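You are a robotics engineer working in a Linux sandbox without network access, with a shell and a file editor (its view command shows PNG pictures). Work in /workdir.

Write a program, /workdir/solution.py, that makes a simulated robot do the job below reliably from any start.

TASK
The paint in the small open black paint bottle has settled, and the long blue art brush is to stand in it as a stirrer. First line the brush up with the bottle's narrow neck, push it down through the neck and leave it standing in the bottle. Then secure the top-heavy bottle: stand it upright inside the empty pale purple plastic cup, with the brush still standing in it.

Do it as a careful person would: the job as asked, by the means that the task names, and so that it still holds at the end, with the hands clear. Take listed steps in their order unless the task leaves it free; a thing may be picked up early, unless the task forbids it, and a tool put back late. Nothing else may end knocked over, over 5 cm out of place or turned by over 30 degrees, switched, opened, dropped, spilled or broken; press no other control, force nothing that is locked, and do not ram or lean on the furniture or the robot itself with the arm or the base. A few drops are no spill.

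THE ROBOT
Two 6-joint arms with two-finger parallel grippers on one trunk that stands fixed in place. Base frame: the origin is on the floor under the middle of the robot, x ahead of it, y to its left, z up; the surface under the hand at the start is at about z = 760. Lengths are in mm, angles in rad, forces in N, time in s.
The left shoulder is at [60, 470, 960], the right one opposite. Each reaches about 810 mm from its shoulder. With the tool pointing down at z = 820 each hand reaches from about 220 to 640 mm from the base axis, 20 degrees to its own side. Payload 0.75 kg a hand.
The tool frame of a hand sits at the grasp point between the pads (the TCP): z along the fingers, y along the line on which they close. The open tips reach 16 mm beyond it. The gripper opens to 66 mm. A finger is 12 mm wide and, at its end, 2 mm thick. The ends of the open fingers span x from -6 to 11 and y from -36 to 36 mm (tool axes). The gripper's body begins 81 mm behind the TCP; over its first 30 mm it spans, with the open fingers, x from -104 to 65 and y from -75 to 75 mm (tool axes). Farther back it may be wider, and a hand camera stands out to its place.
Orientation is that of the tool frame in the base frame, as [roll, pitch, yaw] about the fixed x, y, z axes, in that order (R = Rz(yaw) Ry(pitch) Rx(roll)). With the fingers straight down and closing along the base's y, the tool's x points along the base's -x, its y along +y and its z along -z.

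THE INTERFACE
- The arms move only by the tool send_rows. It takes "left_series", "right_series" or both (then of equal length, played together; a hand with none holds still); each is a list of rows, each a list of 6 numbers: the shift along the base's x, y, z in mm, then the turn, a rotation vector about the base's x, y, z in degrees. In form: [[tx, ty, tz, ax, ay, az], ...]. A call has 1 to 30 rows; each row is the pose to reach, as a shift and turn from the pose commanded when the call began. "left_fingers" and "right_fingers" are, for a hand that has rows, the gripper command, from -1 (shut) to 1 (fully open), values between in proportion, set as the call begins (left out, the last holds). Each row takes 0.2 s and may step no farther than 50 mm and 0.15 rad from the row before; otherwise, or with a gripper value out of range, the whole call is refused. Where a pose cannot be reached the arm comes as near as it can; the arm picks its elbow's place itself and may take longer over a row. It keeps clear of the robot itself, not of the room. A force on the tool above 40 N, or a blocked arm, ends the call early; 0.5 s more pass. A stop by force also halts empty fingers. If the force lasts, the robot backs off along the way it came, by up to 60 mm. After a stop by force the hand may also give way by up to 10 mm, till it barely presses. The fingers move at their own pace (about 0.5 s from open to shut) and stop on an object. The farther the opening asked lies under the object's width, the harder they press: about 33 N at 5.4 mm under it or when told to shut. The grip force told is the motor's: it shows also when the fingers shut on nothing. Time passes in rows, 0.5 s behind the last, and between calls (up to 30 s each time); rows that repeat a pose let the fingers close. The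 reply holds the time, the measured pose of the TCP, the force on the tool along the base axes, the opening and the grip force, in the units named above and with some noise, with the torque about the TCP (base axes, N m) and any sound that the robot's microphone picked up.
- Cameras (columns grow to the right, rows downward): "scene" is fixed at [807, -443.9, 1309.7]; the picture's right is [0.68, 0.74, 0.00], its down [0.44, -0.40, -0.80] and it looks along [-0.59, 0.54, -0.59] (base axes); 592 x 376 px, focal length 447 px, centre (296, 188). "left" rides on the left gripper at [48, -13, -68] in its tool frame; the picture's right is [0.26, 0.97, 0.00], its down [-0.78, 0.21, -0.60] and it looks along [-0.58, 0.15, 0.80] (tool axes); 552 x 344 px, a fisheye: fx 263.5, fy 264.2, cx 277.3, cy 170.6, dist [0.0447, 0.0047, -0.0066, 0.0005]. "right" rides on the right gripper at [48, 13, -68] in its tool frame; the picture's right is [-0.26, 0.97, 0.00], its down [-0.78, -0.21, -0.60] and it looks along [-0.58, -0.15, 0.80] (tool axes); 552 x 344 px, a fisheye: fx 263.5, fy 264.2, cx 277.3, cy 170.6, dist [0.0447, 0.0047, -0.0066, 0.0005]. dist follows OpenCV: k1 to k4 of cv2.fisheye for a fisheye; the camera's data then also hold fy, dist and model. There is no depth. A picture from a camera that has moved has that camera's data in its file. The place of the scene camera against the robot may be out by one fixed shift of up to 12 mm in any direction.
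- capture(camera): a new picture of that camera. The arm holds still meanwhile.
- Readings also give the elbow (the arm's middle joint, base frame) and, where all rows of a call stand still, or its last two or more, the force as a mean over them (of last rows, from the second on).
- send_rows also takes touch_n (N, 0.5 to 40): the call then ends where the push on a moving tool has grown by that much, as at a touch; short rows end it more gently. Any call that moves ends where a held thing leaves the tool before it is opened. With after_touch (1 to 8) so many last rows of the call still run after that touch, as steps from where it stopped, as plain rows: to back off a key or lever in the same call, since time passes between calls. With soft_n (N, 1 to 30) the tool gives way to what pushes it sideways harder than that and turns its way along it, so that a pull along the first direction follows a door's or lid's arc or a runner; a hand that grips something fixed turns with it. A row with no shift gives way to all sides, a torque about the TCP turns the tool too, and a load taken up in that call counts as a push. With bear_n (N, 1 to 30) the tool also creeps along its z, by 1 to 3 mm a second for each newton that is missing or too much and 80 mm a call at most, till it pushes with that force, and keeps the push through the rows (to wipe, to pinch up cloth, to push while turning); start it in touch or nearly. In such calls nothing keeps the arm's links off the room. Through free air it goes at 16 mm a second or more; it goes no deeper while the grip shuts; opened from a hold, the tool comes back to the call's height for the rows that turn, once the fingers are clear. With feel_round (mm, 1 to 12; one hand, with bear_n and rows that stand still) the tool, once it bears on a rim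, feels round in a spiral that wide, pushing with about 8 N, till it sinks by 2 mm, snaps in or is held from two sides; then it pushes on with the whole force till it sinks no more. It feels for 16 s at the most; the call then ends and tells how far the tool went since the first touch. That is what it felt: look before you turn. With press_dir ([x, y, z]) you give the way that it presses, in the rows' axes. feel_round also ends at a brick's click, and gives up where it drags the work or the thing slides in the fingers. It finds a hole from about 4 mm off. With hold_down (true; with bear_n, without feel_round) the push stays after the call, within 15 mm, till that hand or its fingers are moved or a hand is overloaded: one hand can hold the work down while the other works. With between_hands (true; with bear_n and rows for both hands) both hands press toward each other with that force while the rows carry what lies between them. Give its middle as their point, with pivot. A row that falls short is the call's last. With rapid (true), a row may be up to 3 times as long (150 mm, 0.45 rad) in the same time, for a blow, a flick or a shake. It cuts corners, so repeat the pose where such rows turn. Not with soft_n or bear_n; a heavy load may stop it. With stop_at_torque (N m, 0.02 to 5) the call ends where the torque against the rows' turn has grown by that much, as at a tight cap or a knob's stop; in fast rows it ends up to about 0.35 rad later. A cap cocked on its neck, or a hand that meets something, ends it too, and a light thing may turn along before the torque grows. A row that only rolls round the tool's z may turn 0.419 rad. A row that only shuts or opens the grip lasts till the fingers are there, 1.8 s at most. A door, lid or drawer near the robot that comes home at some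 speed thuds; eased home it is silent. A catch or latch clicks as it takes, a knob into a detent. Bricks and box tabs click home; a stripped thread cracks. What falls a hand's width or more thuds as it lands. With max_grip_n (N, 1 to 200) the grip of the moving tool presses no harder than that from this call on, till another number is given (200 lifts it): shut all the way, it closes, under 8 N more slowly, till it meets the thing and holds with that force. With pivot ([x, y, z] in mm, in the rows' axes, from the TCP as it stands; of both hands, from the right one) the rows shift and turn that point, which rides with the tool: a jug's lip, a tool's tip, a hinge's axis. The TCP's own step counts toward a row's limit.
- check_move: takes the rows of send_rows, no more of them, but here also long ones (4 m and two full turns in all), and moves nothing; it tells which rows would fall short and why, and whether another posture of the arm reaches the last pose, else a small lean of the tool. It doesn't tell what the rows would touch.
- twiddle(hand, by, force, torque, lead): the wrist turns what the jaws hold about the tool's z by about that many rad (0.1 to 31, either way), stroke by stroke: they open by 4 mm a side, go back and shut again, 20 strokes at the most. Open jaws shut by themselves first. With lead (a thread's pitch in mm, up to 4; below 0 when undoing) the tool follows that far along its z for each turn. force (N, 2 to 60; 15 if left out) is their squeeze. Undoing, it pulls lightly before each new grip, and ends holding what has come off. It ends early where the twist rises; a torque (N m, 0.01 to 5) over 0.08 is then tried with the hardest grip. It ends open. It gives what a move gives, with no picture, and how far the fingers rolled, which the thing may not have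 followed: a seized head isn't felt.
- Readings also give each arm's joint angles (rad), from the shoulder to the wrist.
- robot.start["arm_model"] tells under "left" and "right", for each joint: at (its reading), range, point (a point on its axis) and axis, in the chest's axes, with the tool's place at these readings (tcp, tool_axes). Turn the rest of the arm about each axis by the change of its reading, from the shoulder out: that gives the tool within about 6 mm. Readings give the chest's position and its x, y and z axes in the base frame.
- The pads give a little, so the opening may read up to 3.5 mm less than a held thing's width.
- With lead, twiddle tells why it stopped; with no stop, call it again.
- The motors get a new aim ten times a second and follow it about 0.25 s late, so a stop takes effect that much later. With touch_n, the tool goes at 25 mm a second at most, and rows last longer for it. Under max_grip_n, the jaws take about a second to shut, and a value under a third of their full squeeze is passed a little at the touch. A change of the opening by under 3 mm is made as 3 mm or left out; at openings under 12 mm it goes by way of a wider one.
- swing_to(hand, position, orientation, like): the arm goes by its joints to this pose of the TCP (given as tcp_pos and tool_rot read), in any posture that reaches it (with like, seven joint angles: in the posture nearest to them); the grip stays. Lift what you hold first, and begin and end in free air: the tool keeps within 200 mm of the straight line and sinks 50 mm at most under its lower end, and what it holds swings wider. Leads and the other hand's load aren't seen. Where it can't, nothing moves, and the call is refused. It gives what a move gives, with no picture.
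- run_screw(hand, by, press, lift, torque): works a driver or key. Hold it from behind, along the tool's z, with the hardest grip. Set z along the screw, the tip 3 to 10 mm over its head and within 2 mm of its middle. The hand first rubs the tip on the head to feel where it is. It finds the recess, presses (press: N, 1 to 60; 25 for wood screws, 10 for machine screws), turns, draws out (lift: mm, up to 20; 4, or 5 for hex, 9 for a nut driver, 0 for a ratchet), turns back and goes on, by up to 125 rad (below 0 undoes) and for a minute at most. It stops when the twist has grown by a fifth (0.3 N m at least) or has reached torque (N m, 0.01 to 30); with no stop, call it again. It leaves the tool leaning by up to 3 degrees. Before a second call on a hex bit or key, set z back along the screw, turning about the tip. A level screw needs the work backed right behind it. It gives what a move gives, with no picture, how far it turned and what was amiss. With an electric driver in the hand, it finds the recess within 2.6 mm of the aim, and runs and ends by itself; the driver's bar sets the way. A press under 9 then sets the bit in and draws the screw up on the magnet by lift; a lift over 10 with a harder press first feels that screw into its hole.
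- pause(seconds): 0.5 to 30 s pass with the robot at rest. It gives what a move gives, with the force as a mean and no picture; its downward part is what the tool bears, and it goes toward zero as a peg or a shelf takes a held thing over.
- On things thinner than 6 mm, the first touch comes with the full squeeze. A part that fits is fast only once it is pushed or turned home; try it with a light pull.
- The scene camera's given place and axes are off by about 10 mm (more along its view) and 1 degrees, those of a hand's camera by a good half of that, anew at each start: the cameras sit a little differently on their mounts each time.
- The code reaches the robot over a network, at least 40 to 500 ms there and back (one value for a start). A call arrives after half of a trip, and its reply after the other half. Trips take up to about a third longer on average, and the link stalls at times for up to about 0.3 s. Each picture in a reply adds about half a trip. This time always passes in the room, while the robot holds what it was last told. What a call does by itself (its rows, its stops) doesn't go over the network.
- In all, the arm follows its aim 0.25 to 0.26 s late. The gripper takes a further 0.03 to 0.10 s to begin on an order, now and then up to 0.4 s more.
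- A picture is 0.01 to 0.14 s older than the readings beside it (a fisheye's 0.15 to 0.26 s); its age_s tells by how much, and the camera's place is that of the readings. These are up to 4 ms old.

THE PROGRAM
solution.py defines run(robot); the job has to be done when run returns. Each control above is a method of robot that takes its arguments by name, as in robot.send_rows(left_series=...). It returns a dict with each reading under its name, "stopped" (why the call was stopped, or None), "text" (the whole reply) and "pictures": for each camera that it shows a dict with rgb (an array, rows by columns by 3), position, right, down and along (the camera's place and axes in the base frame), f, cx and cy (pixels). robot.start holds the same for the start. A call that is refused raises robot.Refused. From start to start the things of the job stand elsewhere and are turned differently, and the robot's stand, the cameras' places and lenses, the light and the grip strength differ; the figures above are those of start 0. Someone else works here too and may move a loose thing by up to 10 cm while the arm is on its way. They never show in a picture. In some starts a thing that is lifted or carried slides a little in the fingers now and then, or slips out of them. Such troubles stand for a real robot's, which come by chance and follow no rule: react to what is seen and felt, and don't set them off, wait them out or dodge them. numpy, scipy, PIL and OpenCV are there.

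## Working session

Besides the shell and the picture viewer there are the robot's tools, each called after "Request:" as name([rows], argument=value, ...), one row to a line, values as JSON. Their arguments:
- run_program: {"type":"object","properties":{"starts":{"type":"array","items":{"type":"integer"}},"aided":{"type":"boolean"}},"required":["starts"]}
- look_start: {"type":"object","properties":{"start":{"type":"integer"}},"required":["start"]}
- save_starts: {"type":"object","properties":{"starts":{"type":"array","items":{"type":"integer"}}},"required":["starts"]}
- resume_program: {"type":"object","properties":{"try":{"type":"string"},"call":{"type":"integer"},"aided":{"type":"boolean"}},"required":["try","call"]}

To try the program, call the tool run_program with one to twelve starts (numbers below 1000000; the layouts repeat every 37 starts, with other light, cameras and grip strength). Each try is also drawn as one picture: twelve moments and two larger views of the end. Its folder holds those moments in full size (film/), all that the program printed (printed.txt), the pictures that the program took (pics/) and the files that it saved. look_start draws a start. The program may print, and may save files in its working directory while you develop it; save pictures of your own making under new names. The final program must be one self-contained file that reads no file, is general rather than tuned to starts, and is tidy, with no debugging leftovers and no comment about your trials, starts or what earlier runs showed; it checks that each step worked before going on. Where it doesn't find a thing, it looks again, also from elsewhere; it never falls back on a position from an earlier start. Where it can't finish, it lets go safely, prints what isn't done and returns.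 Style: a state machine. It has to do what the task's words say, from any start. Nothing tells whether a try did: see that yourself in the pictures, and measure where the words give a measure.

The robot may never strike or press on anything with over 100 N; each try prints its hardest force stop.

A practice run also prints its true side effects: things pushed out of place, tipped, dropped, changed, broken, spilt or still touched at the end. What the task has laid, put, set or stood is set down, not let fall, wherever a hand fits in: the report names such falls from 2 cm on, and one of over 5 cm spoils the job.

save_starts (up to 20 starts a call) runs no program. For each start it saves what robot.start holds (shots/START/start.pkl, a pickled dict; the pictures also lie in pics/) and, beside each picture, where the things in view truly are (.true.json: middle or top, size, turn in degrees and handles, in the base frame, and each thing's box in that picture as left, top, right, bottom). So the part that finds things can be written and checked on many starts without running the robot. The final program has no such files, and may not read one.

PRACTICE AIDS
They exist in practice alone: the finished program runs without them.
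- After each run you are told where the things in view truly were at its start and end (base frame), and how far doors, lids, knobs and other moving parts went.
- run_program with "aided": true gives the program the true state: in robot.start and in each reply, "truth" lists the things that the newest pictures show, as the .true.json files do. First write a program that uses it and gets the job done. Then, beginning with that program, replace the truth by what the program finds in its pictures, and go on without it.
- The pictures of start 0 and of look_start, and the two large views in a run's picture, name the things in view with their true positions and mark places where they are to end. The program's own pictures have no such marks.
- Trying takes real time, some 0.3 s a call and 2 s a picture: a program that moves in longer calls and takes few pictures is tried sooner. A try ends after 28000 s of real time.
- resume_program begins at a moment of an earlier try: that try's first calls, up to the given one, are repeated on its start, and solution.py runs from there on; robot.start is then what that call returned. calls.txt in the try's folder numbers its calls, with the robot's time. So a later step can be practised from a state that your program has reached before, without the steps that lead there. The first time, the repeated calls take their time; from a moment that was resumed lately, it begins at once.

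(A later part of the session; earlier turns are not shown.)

```bash
cd /workdir && cat src/i_plans.py
```

```text
# ---------------------------------------------------------------- choosing poses and ways

NECK_TOP, INNER_FLOOR = BOTTLE.high, 4.0
BRUSH_HOVER, CUP_HOVER, LOW_CARRY = NECK_TOP + 55.0, CUP.high + 28.0, 16.0
NECK_GRIP = np.array([9.0, 0.0, 5.0])
NECK_GRIP_HEIGHT = 84.0
AZIMUTHS = np.radians(np.arange(-180.0, 180.0, 10.0))


def brush_grip(brush, height, lean, side, roll):
    """The tool pose that pinches a lying brush `height` mm from its tip, the lower fingertip on the table.

    The hand leans along the brush by `lean` and across it by `roll`; `side` 1 has its camera toward the tip.
    """
    axes = turn(roll * brush.axis) @ aimed(bearing(brush.axis), np.pi / 2 + lean) * [side, side, 1.0]
    corners = np.array(list(itertools.product((8.0, -1.5), (-BRUSH_OPENING / 2, BRUSH_OPENING / 2), (TIP_Z,))))
    place = flat(brush.at(height) - axes @ [PAD_X, 0.0, TIP_Z - BRUSH_LYING / 2])
    return Pose(place + (TABLE - (corners @ axes[2]).min()) * UP, axes)


def brush_approach(brush, grip):
    """The poses that lead to a grip on the brush.  From the first, the hand's camera sees both ends of the handle."""
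    ends = grip.inverse().apply(brush.at(np.array([BRUSH.low, BRUSH.high])))
    aside = max(ends[:, 0].max() - 25.0, 0.0) * brush.axis / (brush.axis @ grip.axes[:, 0])
    return [backed_off(grip, 90.0).shifted(aside), backed_off(grip, 45.0), grip]


def neck_grip(foot, azimuth, pitch):
    """The tool pose that holds a bottle by its neck, with the lower edge of the pads just over its shoulder."""
    axes = aimed(azimuth, pitch)
    return Pose(foot + NECK_GRIP_HEIGHT * UP - axes @ NECK_GRIP, axes)


def neck_approach(foot, azimuth, pitch, rise):
    """The poses that lead to a grip on the neck.  From the first, `rise` mm higher, the whole bottle is in view."""
    grip = neck_grip(foot, azimuth, pitch)
    lookout = neck_grip(foot - 100.0 * heading(azimuth) + rise * UP, azimuth, 0.42 + rise / 210.0)
    return [lookout, backed_off(grip, 45.0), grip]


def upright(tool, held, foot, azimuth=None):
    """The tool pose that stands a held thing (tool frame) upright on a point, turned to an azimuth if given."""
    axes = turn(turn_between(tool.axes @ held.axis, UP)) @ tool.axes
    if azimuth is not None:
        axes = about(2, azimuth - bearing(axes[:, 2])) @ axes
    return Pose(foot - axes @ held.origin, axes)


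def looking_down(hand, place):
    """The posture with the fingers straight down at a place (its y counted toward the hand's own side)."""
    return postures(hand, [Pose(place * [1.0, -SIDE[hand], 1.0], aimed(0.0, np.pi / 2))])[0, 0]


class Planner:
    """Rates poses by reach and clearance, and finds ways between them.

    `shunned` lists each arm's postures in which something went wrong.
    """

    def __init__(self):
        self.room = Room([], [])
        self.random = np.random.default_rng(0)
        self.shunned = {hand: [] for hand in HANDS}

    def rate(self, hand, moves, obstacles, opening=WIDE_OPEN, steady=True, way=None):
        """The cost and postures of each move (a list of poses).  What cannot be done costs infinity.

        A `steady` move is steered in straight lines, so its wrist must stay bent the same way.
        """
        joints = postures(hand, [pose for move in moves for pose in move]).reshape(2, len(moves), -1, 6)
        bent = np.abs(joints[..., 4])
        stretch = norm(arm_frames(hand, joints)[2] - shoulder(hand)).max(-1)
        spare = np.minimum(joints - LOWEST, HIGHEST - joints).min((-1, -2))
        cost = 0.5 * np.maximum(stretch - 520.0, 0.0) + 150.0 * np.maximum(bent.max(-1) - 1.6, 0.0)
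        possible = (stretch < 590.0) & (bent.max(-1) < 1.8) & (spare > 0.075)
        if steady:
            cost += 100.0 * np.maximum(0.55 - bent.min(-1), 0.0) + 200.0 * np.maximum(0.32 - spare, 0.0)
            possible &= (bent.min(-1) > 0.25) & (np.abs(np.diff(joints, axis=2)).max((-1, -2), initial=0.0) < 1.6)
        cost += 4.0 * np.abs(joints[..., 3]).max(-1)
        for posture in self.shunned[hand]:
            cost += 35.0 * np.maximum(1.0 - np.abs(joints - posture).max(-1).min(-1) / 0.6, 0.0)
        if way is not None:
            possible[1 - way] = False
        cost[~possible] = np.inf
        gaps = self.room.clearance(arm_balls(hand, joints[possible], opening), obstacles, True).min(-1)
        cost[possible] += np.where(gaps > 6.0, 1.5 * np.maximum(40.0 - gaps, 0.0), np.inf)
        best = np.argmin(cost, 0), np.arange(len(moves))
        return cost[best], joints[best]

    def brush_hover(self, hand, tool, held, bottle, obstacles):
        """The cost and postures of the best way to hold the brush over the bottle and push it down."""
        moves = []
        for azimuth in AZIMUTHS:
            low = upright(tool, held, bottle.at(INNER_FLOOR), azimuth)
            moves.append([low.shifted((BRUSH_HOVER - INNER_FLOOR) * UP), low, backed_off(low, 70.0)])
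        cost, joints = self.rate(hand, moves, obstacles, BRUSH_OPENING)
        return cost.min(), joints[np.argmin(cost)]

    def brush_grips(self, brush, obstacles):
        """The (cost, hand, grip, first posture) of each way to hold the brush that can be reached, best first."""
        holds = list(itertools.product((130.0, 143.0, 156.0, 170.0), np.radians([-30.0, -15.0, 0.0, 12.0, 24.0]),
                                       (1.0, -1.0)))
        grips = [(*hold, roll) for hold in holds for roll in (-0.3, -0.15, 0.0, 0.15, 0.3)]
        moves = [brush_approach(brush, brush_grip(brush, *grip)) for grip in grips]
        height, lean, side, roll = np.transpose(grips)
        unease = 0.02 * (height - 148.0) ** 2 + 60.0 * lean ** 2 + 15.0 * (side < 0.0) + 250.0 * roll ** 2
        unease += 50.0 * np.maximum(-lean * side, 0.0)
        options = []
        for hand in HANDS:
            costs, joints = self.rate(hand, moves, obstacles, BRUSH_OPENING)
            costs += unease
            best = np.argmin(costs.reshape(len(holds), -1), 1) + 5 * np.arange(len(holds))
            options += [(costs[k], hand, grips[k], joints[k, 0]) for k in best if np.isfinite(costs[k])]
        return sorted(options, key=lambda option: option[0])

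    def brush_pick(self, grips, brush, bottle, cup):
        """The best of the grips on the brush that reaches the bottle, with the cost of the whole."""
        best = (np.inf, None, None, None)
        for cost, hand, grip, first in grips:
            if cost < best[0]:
                pose = brush_grip(brush, *grip)
                cost += self.brush_hover(hand, pose, brush.moved(pose.inverse()), bottle, thing_balls([bottle, cup]))[0]
            if cost < best[0]:
                best = (cost, hand, grip, first)
        return best

    def bottle_carry(self, bottle, foot, rise, bystanders):
        """The best (cost, hand, grip azimuth, pitch, end azimuth, first posture) to stand the bottle on a point.

        The bottle is carried `rise` mm over the table.
        """
        options = [(np.inf, None, None, None, None, None)]
        for hand, pitch in itertools.product(HANDS, np.radians([12.0, 20.0])):
            moves = [neck_approach(bottle.origin, azimuth, pitch, high) for azimuth in AZIMUTHS for high in (0.0, 20.0, 40.0)]
            costs, joints = self.rate(hand, [[*move, move[-1].shifted(rise * UP)] for move in moves],
                                      thing_balls(bystanders), NECK_OPENING)
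            best = np.argmin(costs.reshape(-1, 3), 1) + 3 * np.arange(len(AZIMUTHS))
            for k in sorted(best[np.isfinite(costs[best])], key=costs.__getitem__)[:6]:
                held = bottle.moved(moves[k][-1].inverse())
                cost, end = self.bottle_way(hand, joints[k, -1], held, foot, rise, bystanders)
                options.append((costs[k] + cost, hand, AZIMUTHS[k // 3], pitch, end, joints[k, 0]))
        return min(options, key=lambda option: option[0])

    def bottle_way(self, hand, start, held, foot, rise, bystanders):
        """The cost and azimuth of the best way on from a posture that holds the bottle to stand it on a point."""
        tool = tool_pose(hand, start)
        changes = np.radians(np.arange(-60.0, 61.0, 10.0))
        moves = []
        for change in changes:
            low = upright(tool, held, foot, bearing(tool.axes[:, 2]) + change)
            high = low.shifted((TABLE + rise - foot[2]) * UP)
            moves.append([*(between(tool, high, share) for share in np.linspace(0.0, 1.0, 7)),
                          low, backed_off(low, 70.0)])
        others = [thing for thing in bystanders if thing and norm(flat(thing.origin - foot)) > 1.0]
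        costs, joints = self.rate(hand, moves, thing_balls(others), NECK_OPENING, way=int(start[4] < 0.0))
        costs += 8.0 * np.abs(changes)
        return costs.min(), bearing(tool.axes[:, 2]) + changes[np.argmin(costs)]

    def bare_spots(self, bottle, bystanders):
        """Places to which the bottle can be carried low over bare table, the nearest first."""
        shifts = np.array([distance * heading(azimuth) for distance in (35.0, 60.0, 90.0, 130.0) for azimuth in AZIMUTHS[::2]])
        others = thing_balls(bystanders) * [1.0, 1.0, 0.0, 1.0]
        for spot in bottle.origin + shifts:
            way = bottle.origin + np.linspace(0.3, 1.0, 8)[:, None] * (spot - bottle.origin)
            bare, gaps = self.room.bare_around(way), ball_gaps(np.insert(flat(way), 3, BOTTLE.widest, 1), others)
            if bare.min() > 22.0 and bare[-1] > 35.0 and gaps.min() > 20.0 and gaps[-1] > 40.0:
                yield spot

    def bottle_shift(self, bottle, cup, brush):
        """The best (cost, place, carry) to move the bottle so that the rest of the job is within reach.

        `brush` is None if it already stands in the bottle.
        """
        grips = brush and self.brush_grips(brush, thing_balls([cup]))[:24]
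        best = (np.inf, None, None)
        for spot in self.bare_spots(bottle, [cup, brush]):
            moved, cost = Thing(BOTTLE, spot, UP), 0.5 * norm(spot - bottle.origin)
            if brush and cost < best[0] and self.brush_pick(grips, brush, moved, cup)[0] + cost < best[0]:
                cost += self.brush_pick(self.brush_grips(brush, thing_balls([moved, cup])), brush, moved, cup)[0]
            elif brush:
                continue
            if cost < best[0]:
                carry = self.bottle_carry(bottle, spot, LOW_CARRY, [cup, brush])
                cost += carry[0] + self.bottle_carry(moved, cup.at(CUP_FLOOR), CUP_HOVER, [cup])[0]
                best = min(best, (cost, spot, carry), key=lambda option: option[0])
        return best

    def viewpoints(self, arm, marks, screens, obstacles):
        """Two postures, well apart, from which a hand's camera sees the marks past the screens; or None."""
        centre = (marks.min(0) + marks.max(0)) / 2
        slants = [(True, -0.2), (True, -0.05), (True, 0.12), (False, 0.9), (False, 1.05), (False, 1.2)]
        poses = []
        for azimuth, (camera_up, pitch), distance in itertools.product(AZIMUTHS, slants, (190.0, 230.0, 280.0)):
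            axes = aimed(azimuth, pitch, camera_up)
            camera = arm.mount.place * [1.0, 0.0, 1.0]
            poses.append(Pose(centre - axes @ (camera + distance * np.array([-np.sin(0.6), 0.0, np.cos(0.6)])), axes))
        costs, joints = self.rate(arm.hand, [[pose] for pose in poses], obstacles + [0.0, 0.0, 0.0, 12.0], steady=False)
        usable = np.flatnonzero(np.isfinite(costs))
        costs, joints, sights = costs[usable], joints[usable, 0], np.zeros((len(usable), 3))
        for k, pose in enumerate(poses[k] for k in usable):
            eye = pose.apply(arm.mount.place)
            rays = np.insert(eye + np.linspace(0.1, 1.0, 19)[:, None, None] * (marks - eye), 3, 0.0, -1)
            seen = arm.blank.sees(pose.inverse().apply(marks)) & (ball_gaps(rays, screens).min(0) > 0.0)
            sights[k] = centre - eye
            costs[k] += (150.0 * np.mean(~seen) + 0.15 * norm(sights[k])
                         + 60.0 * max(unit(sights[k])[2] + 0.42, 0.0))
        apart = np.abs(np.sin(bearing(sights)[:, None] - bearing(sights)))
        pairs = (costs[:, None] + costs + 120.0 * np.maximum(0.9 - apart, 0.0)
                 + 5.0 * np.abs(joints[:, None] - joints).max(-1, initial=0.0))
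        pairs[apart < 0.45] = np.inf
        if not np.isfinite(pairs).any():
            return None
        return [joints[k] for k in np.unravel_index(np.argmin(pairs), pairs.shape)]

    def route(self, arm, goal, obstacles):
        """Postures by which an arm can swing to a goal posture through free air, or None."""
        def gaps_of(joints):
            return self.room.clearance(arm_balls(arm.hand, joints, arm.opening, arm.load), obstacles)

        ends = np.array([arm.joints, goal])
        end_gaps, end_places = gaps_of(ends), arm_frames(arm.hand, ends)[0]
        shares = np.linspace(0.0, 1.0, 18)[:, None]
        for count in (0, 16, 26, 26, 36):
            stops = ends[0] + np.clip(self.random.uniform(-0.5, 1.5, (200, 1)), 0.0, 1.0) * (ends[1] - ends[0])
            stops += self.random.normal(0.0, [0.2, 0.05, 0.2, 0.2, 0.25, 0.2], (200, 6))
            stops[:, 1] -= self.random.uniform(0.0, 0.6, 200)
            stops = np.clip(stops, LOWEST + 0.07, np.minimum(HIGHEST - 0.07, [9.0, 9.0, 2.6, 9.0, 1.7, 9.0]))
            nodes = np.vstack([ends, stops[gaps_of(stops) > 50.0][:count]])
            first, second = np.triu_indices(len(nodes), 1)
            paths = nodes[first, None] + shares * (nodes[second] - nodes[first])[:, None]
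            places = arm_frames(arm.hand, paths)[0]
            wanted = np.minimum(45.0, (end_gaps + 0.25 * norm(places[..., None, :] - end_places)).min(-1))
            short = np.maximum(wanted - gaps_of(paths), 0.0).max(1)
            stray = norm(places - (places[:, :1] + shares * (places[:, -1:] - places[:, :1]))).max(1)
            sink = places[:, [0, -1], 2].min(1) - places[..., 2].min(1)
            lengths = np.zeros((len(nodes), len(nodes)))
            lengths[first, second] = ((np.abs(paths[:, -1] - paths[:, 0]).max(1) + 0.5 + 0.2 * short)
                                      * (short < (12.0 if count else 4.0)) * (stray < 160.0) * (sink < 35.0))
            distances, onward = dijkstra(lengths, directed=False, indices=1, return_predecessors=True)
            if np.isfinite(distances[0]):
                way = [onward[0]]
                while way[-1] != 1:
                    way.append(onward[way[-1]])
                return nodes[way]
        return None
```

```bash
cd /workdir && cat src/j_job.py
```

```text
# ---------------------------------------------------------------- the job

LOOKOUTS = np.array([(340.0, 110.0, 1070.0), (310.0, 330.0, 1070.0)])
OTHER_LOOKOUTS = np.array([(420.0, 150.0, 1060.0), (300.0, 40.0, 1060.0), (450.0, 240.0, 1080.0), (280.0, 220.0, 1080.0)])
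PARKING = np.array([300.0, 430.0, 1110.0])
MOST_SETBACKS, MOST_SHIFTS = 12, 3
AWKWARD = 160.0


class Job:
    """The state machine.  Each state is a method that returns the next state, or None at the end.

    A step that fails raises Setback, which leads to `recover` and from there to a new survey.
    """

    def __init__(self, robot):
        self.robot = robot
        self.arms = {hand: Arm(robot, hand) for hand in HANDS}
        for hand, arm in self.arms.items():
            arm.partner = self.arms[OTHER[hand]]
        self.eyes, self.planner = Eyes(robot, self.arms), Planner()
        self.bottle = self.cup = self.brush = None
        self.holder = self.arms['right']
        self.observer = self.viewpoints = None
        self.target = self.taken_at = self.arm_error = None
        self.room_known = self.brush_stands = self.bottle_placed = self.done = False
        self.setbacks = self.setbacks_with_load = self.shifts = 0

    def run(self, state):
        while state:
            try:
                state = state()
            except (Setback, self.robot.Refused, ValueError) as trouble:
                print(f'{state.__name__}: {trouble}')
                self.setbacks += 1
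                self.setbacks_with_load += 1
                for hand, arm in self.arms.items():
                    self.planner.shunned[hand].append(arm.joints)
                state = self.recover if self.setbacks <= MOST_SETBACKS + 5 else None
        if self.done:
            print('The brush stands in the bottle, and the bottle stands in the cup.')
        elif self.brush_stands:
            print('Not done: the bottle was not seen to stand in the cup with the brush in it.')
        else:
            print('Not done: the brush does not stand in the bottle, and the bottle is not in the cup.')

    # ------------------------------------------------------------ getting about

    def holds(self, shape):
        return any(thing.shape is shape for thing in self.holder.load)

    def loose_things(self):
        return [thing for thing in (self.bottle, self.cup, self.brush) if thing and not self.holds(thing.shape)]

    def obstacles(self, arm):
        return np.vstack([thing_balls(self.loose_things()), arm.partner.balls() + [0.0, 0.0, 0.0, 10.0]])

    def travel(self, arm, goal):
        """Swing an arm to a posture, clear of everything known."""
        if np.abs(goal - arm.joints).max() > 0.05:
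            route = self.planner.route(arm, goal, self.obstacles(arm))
            if route is None:
                raise Setback(f'the {arm.hand} arm finds no free way')
            for joints in route:
                arm.swing(joints)
            arm.rest()
        arm.haven = arm.tool

    def park(self, arm):
        self.travel(arm, looking_down(arm.hand, PARKING))

    def look_over_table(self, arm):
        """Pictures from a free hand's lookouts, with some more of them after each setback."""
        places = [*LOOKOUTS, *self.planner.random.permutation(OTHER_LOOKOUTS)[:min(self.setbacks, 2)]]
        pairs = []
        for joints in (looking_down(arm.hand, place) for place in places):
            if ball_gaps(arm_balls(arm.hand, joints, WIDE_OPEN), self.obstacles(arm)).min() > 35.0:
                self.travel(arm, joints)
                pairs.append(self.eyes.look_past_fingers(arm))
        self.park(arm)
        if arm.blank is None:
            self.eyes.calibrate(arm, pairs)
        for wide, shut in pairs:
            wide.fill_from(shut)
        return [wide for wide, _ in pairs]

    # ------------------------------------------------------------ taking hold

    def close_in(self, hand, first, opening, thing, grip_of, distances):
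        """Bring a hand to each distance before its grip on a thing, looking after each step."""
        arm = self.holder = self.arms[hand]
        self.park(arm.partner)
        arm.set_fingers(opening)
        self.travel(arm, first)
        approach = Approach(self.eyes, arm, thing, grip_of)
        approach.look(min(32.0 + 4.0 * self.setbacks, 50.0))
        for distance in distances:
            arm.go(backed_off(approach.grip, distance), 12.0, 2.0 + 0.1 * distance)
            approach.look(20.0)
        self.setbacks_with_load = 0
        return approach

    def take_bottle(self, hand, azimuth, pitch, first):
        """Grip the standing bottle by its neck."""
        approach = self.close_in(hand, first, NECK_OPENING, self.bottle,
                                 lambda found: neck_grip(found.origin, azimuth, pitch), (45.0, 0.0))
        arm = self.holder
        for _ in range(3):
            if (np.abs((approach.grip.place - arm.tool.place) @ arm.tool.axes) < [2.0, 2.0, 4.0]).all():
                break
            arm.go(approach.grip, 6.0, 2.0)
            approach.look(20.0)
        bottle = approach.aim
        riders = [Thing(BRUSH, bottle.at(INNER_FLOOR), bottle.axis)] if self.brush_stands else []
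        arm.grip([thing.moved(arm.tool.inverse()) for thing in (bottle, *riders)])
        self.taken_at, self.arm_error = arm.tool, bottle.origin - self.bottle.origin

    def stand_bottle(self, pose):
        """Lower the held bottle until it stands at a tool pose, and let it go."""
        arm = self.holder
        height = arm.touch_down(pose)
        if height is None or height > 9.0:
            raise Setback('the bottle did not come to stand where it should')
        arm.let_go(NECK_OPENING)

    # ------------------------------------------------------------ watching from the side

    def post_observer(self, observer, marks, screens, keep_out=np.zeros((0, 4))):
        """Choose two viewpoints from which a free hand sees the marks, and take it to the first."""
        observer.set_fingers(WIDE_OPEN)
        self.observer = observer
        self.viewpoints = self.planner.viewpoints(observer, marks, screens, np.vstack([self.obstacles(observer), keep_out]))
        if self.viewpoints is None:
            raise Setback('there is no place from which to watch')
        self.travel(observer, self.viewpoints[0])

    def watch_holder(self, marks, bystanders):
        """Post the free hand to watch the holder, clear of its way down to the target."""
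        arm = self.holder
        low = self.over_target(INNER_FLOOR)
        sweep = postures(arm.hand, [arm.tool, between(arm.tool, low, 0.5), low, backed_off(low, 70.0)])
        sweep = sweep[int(arm.joints[4] < 0.0)]
        holder = arm_balls(arm.hand, sweep[np.isfinite(sweep[:, 0])], WIDE_OPEN)
        column = thing_balls([thing.moved(pose) for thing in arm.load for pose in (arm.tool, low)])
        screens = np.vstack([holder[:, 2 * len(FINGER_BALLS):].reshape(-1, 4), thing_balls(bystanders)])
        self.post_observer(arm.partner, marks, screens, np.vstack([holder.reshape(-1, 4), column + [0.0, 0.0, 0.0, 20.0]]))

    def watch_standing(self, base, bystanders):
        """Unless a hand is watching already, post one to look at a thing with the brush standing in it."""
        if self.viewpoints is None:
            observer = self.arms['left' if base.origin[1] > 0.0 else 'right']
            self.post_observer(observer, base.at(np.arange(10.0, 200.0, 10.0)), thing_balls(bystanders))

    def two_views(self):
        """Pictures from both viewpoints of the observer."""
        first, then = self.eyes.look(self.observer.hand), self.holder.tool
        self.viewpoints.reverse()
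        self.travel(self.observer, self.viewpoints[0])
        if self.holder.load:
            first.drift = then @ self.holder.tool.inverse()
        return [first, self.eyes.look(self.observer.hand)]

    def observe(self, base):
        """Measure the held thing against the one it goes into, which becomes `target` in the holder's frame.

        Gives the offset between their feet and the held thing's tilt.
        """
        arm = self.holder
        held = arm.load[0].moved(arm.tool)
        below_fingers = -np.inf, (arm.tool.place - held.origin) @ held.axis - (22.0 if held.shape is BRUSH else 14.0)
        guess = held.moved(Pose(base.origin - self.target.origin))
        seen_base, seen = measure(self.two_views(), base, guess, below_fingers)
        if norm(flat(seen_base.origin - base.origin)) > 35.0:
            raise Setback(f'the {base.shape.name} has moved')
        fix = arm.tool.inverse() @ arm.tool.turned(turn_between(held.axis, seen.axis), arm.tool.place)
        arm.load = [thing.moved(fix) for thing in arm.load]
        offset = seen.origin - seen_base.origin
        self.target = base.moved(Pose(arm.tool.apply(arm.load[0].origin) - offset - base.origin))
        return offset, norm(turn_between(seen.axis, UP))

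    def see_brush_in(self, base, floor):
        """Check that the brush stands on a floor inside a thing and comes out at the height of the neck."""
        views = self.two_views()
        guess = Thing(BRUSH, base.at(floor), UP)
        seen_base, brush = measure(views, base, guess, (NECK_TOP + 6.0, np.inf))
        brush = brush.moved(Pose(base.origin - seen_base.origin))
        at_neck = brush.at((base.at(NECK_TOP) - brush.origin)[2] / brush.axis[2])
        if (norm(flat(at_neck - base.origin)) > 0.4 * base.shape.widest or brush.origin[2] > TABLE + 25.0
                or brush.axis[2] < 0.96):
            raise Setback(f'the brush does not stand in the {base.shape.name}')
        self.brush = brush
        return views, at_neck + seen_base.origin - base.origin

    def over_target(self, height):
        return upright(self.holder.tool, self.holder.load[0], self.target.at(height))

    def ease_down(self, height):
        """Lower the held thing to a height over the target, turning the wrist to keep its foot on the axis.

        Gives how far the foot is then beside that point and over it.
        """
        arm = self.holder
        wrist, foot = arm.tool.apply([0.0, 0.0, -HAND_LENGTH]), arm.tool.apply(arm.load[0].origin)
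        lever = np.cross(np.eye(3), foot - wrist).T[:2]
        goal = arm.tool.turned(np.linalg.pinv(lever) @ (self.target.origin - foot)[:2], wrist)
        arm.move(goal.shifted((self.target.at(height) - goal.apply(arm.load[0].origin))[2] * UP), 5.0)
        miss = arm.tool.apply(arm.load[0].origin) - self.target.at(height)
        return norm(flat(miss)), miss[2]

    # ------------------------------------------------------------ states: finding the things

    def survey(self):
        """Look over the table from several places, find the things, and choose the next step."""
        self.viewpoints, views = None, []
        for arm in self.arms.values():
            if not arm.load:
                if not self.holds(BOTTLE):
                    self.park(arm.partner)
                views += self.look_over_table(arm)
        views.append(self.eyes.look('scene'))
        wanted = [shape for shape in (CUP, BOTTLE, BRUSH)
                  if not self.holds(shape) and not (shape is BRUSH and self.brush_stands)]
        found = find_on_table(views, wanted)
        if CUP not in found:
            raise Setback('the cup is not to be seen')
        self.cup = found[CUP]
        if self.holds(BOTTLE):
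            return self.carry_bottle
        if self.bottle_placed and not (BOTTLE in found and 40.0 < norm(found[BOTTLE].origin - self.cup.origin) < 200.0):
            self.bottle = Thing(BOTTLE, self.cup.at(CUP_FLOOR), UP)
            self.brush = Thing(BRUSH, self.bottle.at(INNER_FLOOR), UP)
            return self.check_end
        if BOTTLE not in found:
            raise Setback('the bottle is not to be seen standing')
        self.bottle, self.bottle_placed = found[BOTTLE], False
        if self.holds(BRUSH):
            return self.line_up if self.setbacks_with_load < 3 else self.lay_brush_down
        if not self.room_known:
            if BRUSH not in found:
                raise Setback('the brush is not to be seen')
            self.planner.room, self.room_known = Room(views, found.values()), True
        self.brush = found.get(BRUSH, Thing(BRUSH, self.bottle.at(INNER_FLOOR), UP))
        return self.pick_brush if BRUSH in found else self.check_brush

    def shift_bottle(self):
        """Stand the bottle a little way off, where the rest of the job is within reach."""
        self.shifts += 1
        cost, place, carry = self.planner.bottle_shift(self.bottle, self.cup, None if self.brush_stands else self.brush)
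        if not np.isfinite(cost):
            self.shifts = MOST_SHIFTS
            raise Setback('there is no better place for the bottle')
        _, hand, azimuth, pitch, end, first = carry
        self.take_bottle(hand, azimuth, pitch, first)
        arm = self.holder
        arm.go(arm.tool.shifted(LOW_CARRY * UP), 6.0, 3.0)
        pose = upright(arm.tool, arm.load[0], place + self.arm_error, end)
        arm.go(pose.shifted(LOW_CARRY * UP), 8.0)
        self.taken_at = pose
        self.stand_bottle(pose)
        self.bottle = Thing(BOTTLE, place, UP)
        return self.survey

    # ------------------------------------------------------------ states: the brush goes into the bottle

    def pick_brush(self):
        grips = self.planner.brush_grips(self.brush, thing_balls([self.bottle, self.cup]))
        cost, hand, grip, first = self.planner.brush_pick(grips, self.brush, self.bottle, self.cup)
        if cost > AWKWARD and self.shifts < MOST_SHIFTS:
            return self.shift_bottle
        if not np.isfinite(cost):
            raise Setback('no hand can take the brush to the bottle')
        approach = self.close_in(hand, first, BRUSH_OPENING, self.brush,
                                 lambda found: brush_grip(found, *grip), (45.0, 15.0))
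        arm = self.holder
        arm.touch_down(approach.grip)
        arm.set_fingers(16.0)
        if arm.press_down(approach.grip) is None:
            raise Setback('the fingers did not reach the table')
        held = approach.aim.moved(approach.grip.inverse())
        held.origin += np.array([PAD_X, 0.0, TIP_Z - BRUSH_LYING]) - held.at(grip[0])
        arm.grip([held])
        self.taken_at = arm.tool
        arm.go(arm.tool.shifted(130.0 * UP), 15.0, 20.0)
        return self.line_up

    def line_up(self):
        """Hold the brush upright with its tip just over the middle of the neck."""
        arm = self.holder
        cost, joints = self.planner.brush_hover(arm.hand, arm.tool, arm.load[0], self.bottle,
                                                thing_balls([self.bottle, self.cup]))
        if not np.isfinite(cost):
            return self.lay_brush_down
        self.park(arm.partner)
        self.travel(arm, joints[0])
        self.target = self.bottle
        arm.go(self.over_target(NECK_TOP + 40.0))
        self.watch_holder(self.bottle.at(np.r_[10:100:10, 150:260:12]), [self.cup])
        for _ in range(5):
            offset, tilt = self.observe(self.bottle)
            if norm(flat(offset)) < 4.0 and tilt < 0.04 and offset[2] < NECK_TOP + 26.0:
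                return self.push_down
            if offset[2] < NECK_TOP + 10.0:
                arm.go(arm.tool.shifted((NECK_TOP + 20.0 - offset[2]) * UP), 10.0)
            arm.go(self.over_target(NECK_TOP + 16.0), 10.0, 2.0)
        raise Setback('the brush does not settle over the neck')

    def push_down(self):
        """Push the brush through the neck and down to the floor of the bottle, and let it go."""
        arm = self.holder
        for height in (9.0, 7.0, 6.0, 5.5, 5.0):
            if self.ease_down(NECK_TOP + height)[0] < 1.2 and height < 8.0:
                break
        for height in (-3.0, -10.0, -18.0, -28.0):
            if self.ease_down(NECK_TOP + height)[1] > 6.0:
                raise Setback('the brush is held up at the neck')
        arm.rest()
        offset, _ = self.observe(self.bottle)
        if norm(flat(offset)) > 7.0 or offset[2] > NECK_TOP - 10.0:
            raise Setback('the brush is not in the neck')
        height = arm.touch_down(self.over_target(INNER_FLOOR))
        if height is not None and height > 12.0:
            raise Setback('the brush is held up on its way down')
        arm.let_go(WIDE_OPEN)
        self.brush = Thing(BRUSH, self.bottle.at(INNER_FLOOR), UP)
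        return self.check_brush

    def check_brush(self):
        self.brush_stands = False
        self.watch_standing(self.bottle, [self.cup])
        self.see_brush_in(self.bottle, INNER_FLOOR)
        self.brush_stands = True
        return self.lift_bottle

    # ------------------------------------------------------------ states: the bottle goes into the cup

    def lift_bottle(self):
        cost, hand, azimuth, pitch, _, first = self.planner.bottle_carry(
            self.bottle, self.cup.at(CUP_FLOOR), CUP_HOVER, [self.cup])
        if cost > AWKWARD and self.shifts < MOST_SHIFTS:
            return self.shift_bottle
        if not np.isfinite(cost):
            raise Setback('no hand can take the bottle to the cup')
        self.take_bottle(hand, azimuth, pitch, first)
        return self.carry_bottle

    def carry_bottle(self):
        """Hold the bottle upright just over the middle of the cup."""
        arm = self.holder
        arm.go(arm.tool.shifted((self.taken_at.place[2] + CUP_HOVER - arm.tool.place[2]) * UP), 10.0)
        cost, end = self.planner.bottle_way(arm.hand, arm.joints, arm.load[0], self.cup.at(CUP_FLOOR), CUP_HOVER, [])
        if not np.isfinite(cost):
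            return self.put_bottle_back
        self.target = self.cup.moved(Pose(self.arm_error))
        arm.go(upright(arm.tool, arm.load[0], self.target.at(CUP_HOVER), end), 12.0)
        arm.haven = arm.tool
        self.watch_holder(self.cup.at(np.arange(10.0, 180.0, 10.0)), [])
        for _ in range(5):
            offset, tilt = self.observe(self.cup)
            if norm(flat(offset)) < 5.0 and tilt < 0.05:
                return self.lower_bottle
            arm.go(self.over_target(CUP.high + 14.0), 10.0, 2.0)
        raise Setback('the bottle does not settle over the cup')

    def lower_bottle(self):
        self.holder.go(self.over_target(CUP.high + 7.0), 6.0, 2.5)
        self.stand_bottle(self.over_target(CUP_FLOOR))
        self.bottle, self.bottle_placed = Thing(BOTTLE, self.cup.at(CUP_FLOOR), UP), True
        self.brush = Thing(BRUSH, self.bottle.at(INNER_FLOOR), UP)
        return self.check_end

    def check_end(self):
        """Check that the neck stands over the middle of the cup with the brush in it."""
        self.watch_standing(self.cup, [])
        views, at_neck = self.see_brush_in(self.cup, CUP_FLOOR + INNER_FLOOR)
        foot = flat(at_neck) + (TABLE + CUP_FLOOR) * UP
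        if max(likeness(view, BOTTLE, foot[None], UP, (CUP.high, np.inf))[0] for view in views) < 0.35:
            raise Setback('the bottle does not show in the cup')
        self.done = True
        return self.finish

    # ------------------------------------------------------------ states: setbacks and the end

    def recover(self):
        """Bring the hands back into free air, and start again from what is to be seen."""
        for arm in self.arms.values():
            arm.withdraw()
        giving_up = self.done or self.setbacks > MOST_SETBACKS
        if self.holds(BOTTLE) and (giving_up or self.setbacks_with_load > 1 or not self.brush_stands):
            return self.put_bottle_back
        if giving_up:
            return self.lay_brush_down if self.holds(BRUSH) else self.finish
        return self.survey

    def put_bottle_back(self):
        arm = self.holder
        self.park(arm.partner)
        arm.go(self.taken_at.shifted((arm.tool.place - self.taken_at.place)[2] * UP), 12.0)
        self.stand_bottle(self.taken_at)
        return self.recover

    def lay_brush_down(self):
        """Lay the brush down where it was taken, or as near there as the other things allow."""
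        arm = self.holder
        shifts = [distance * heading(azimuth) for distance in (0.0, 30.0, 60.0) for azimuth in AZIMUTHS[::4]]
        poses = [self.taken_at.shifted(shift) for shift in shifts]
        obstacles = thing_balls(self.loose_things())
        costs, joints = self.planner.rate(arm.hand, [[pose.shifted(110.0 * UP), pose] for pose in poses], obstacles,
                                          BRUSH_OPENING)
        gaps = np.array([ball_gaps(thing_balls([self.brush.moved(Pose(shift))]), obstacles).min() for shift in shifts])
        best = np.argmin(costs + 0.5 * norm(np.array(shifts)) + 20.0 * np.maximum(20.0 - gaps, 0.0))
        if not np.isfinite(costs[best]):
            raise Setback('there is no room to lay the brush down')
        self.park(arm.partner)
        self.travel(arm, joints[best, 0])
        arm.touch_down(poses[best])
        arm.let_go(BRUSH_OPENING)
        return self.recover

    def finish(self):
        for arm in (self.holder.partner, self.holder):
            self.park(arm)
        return None


def run(robot):
    job = Job(robot)
    job.run(job.survey)
```

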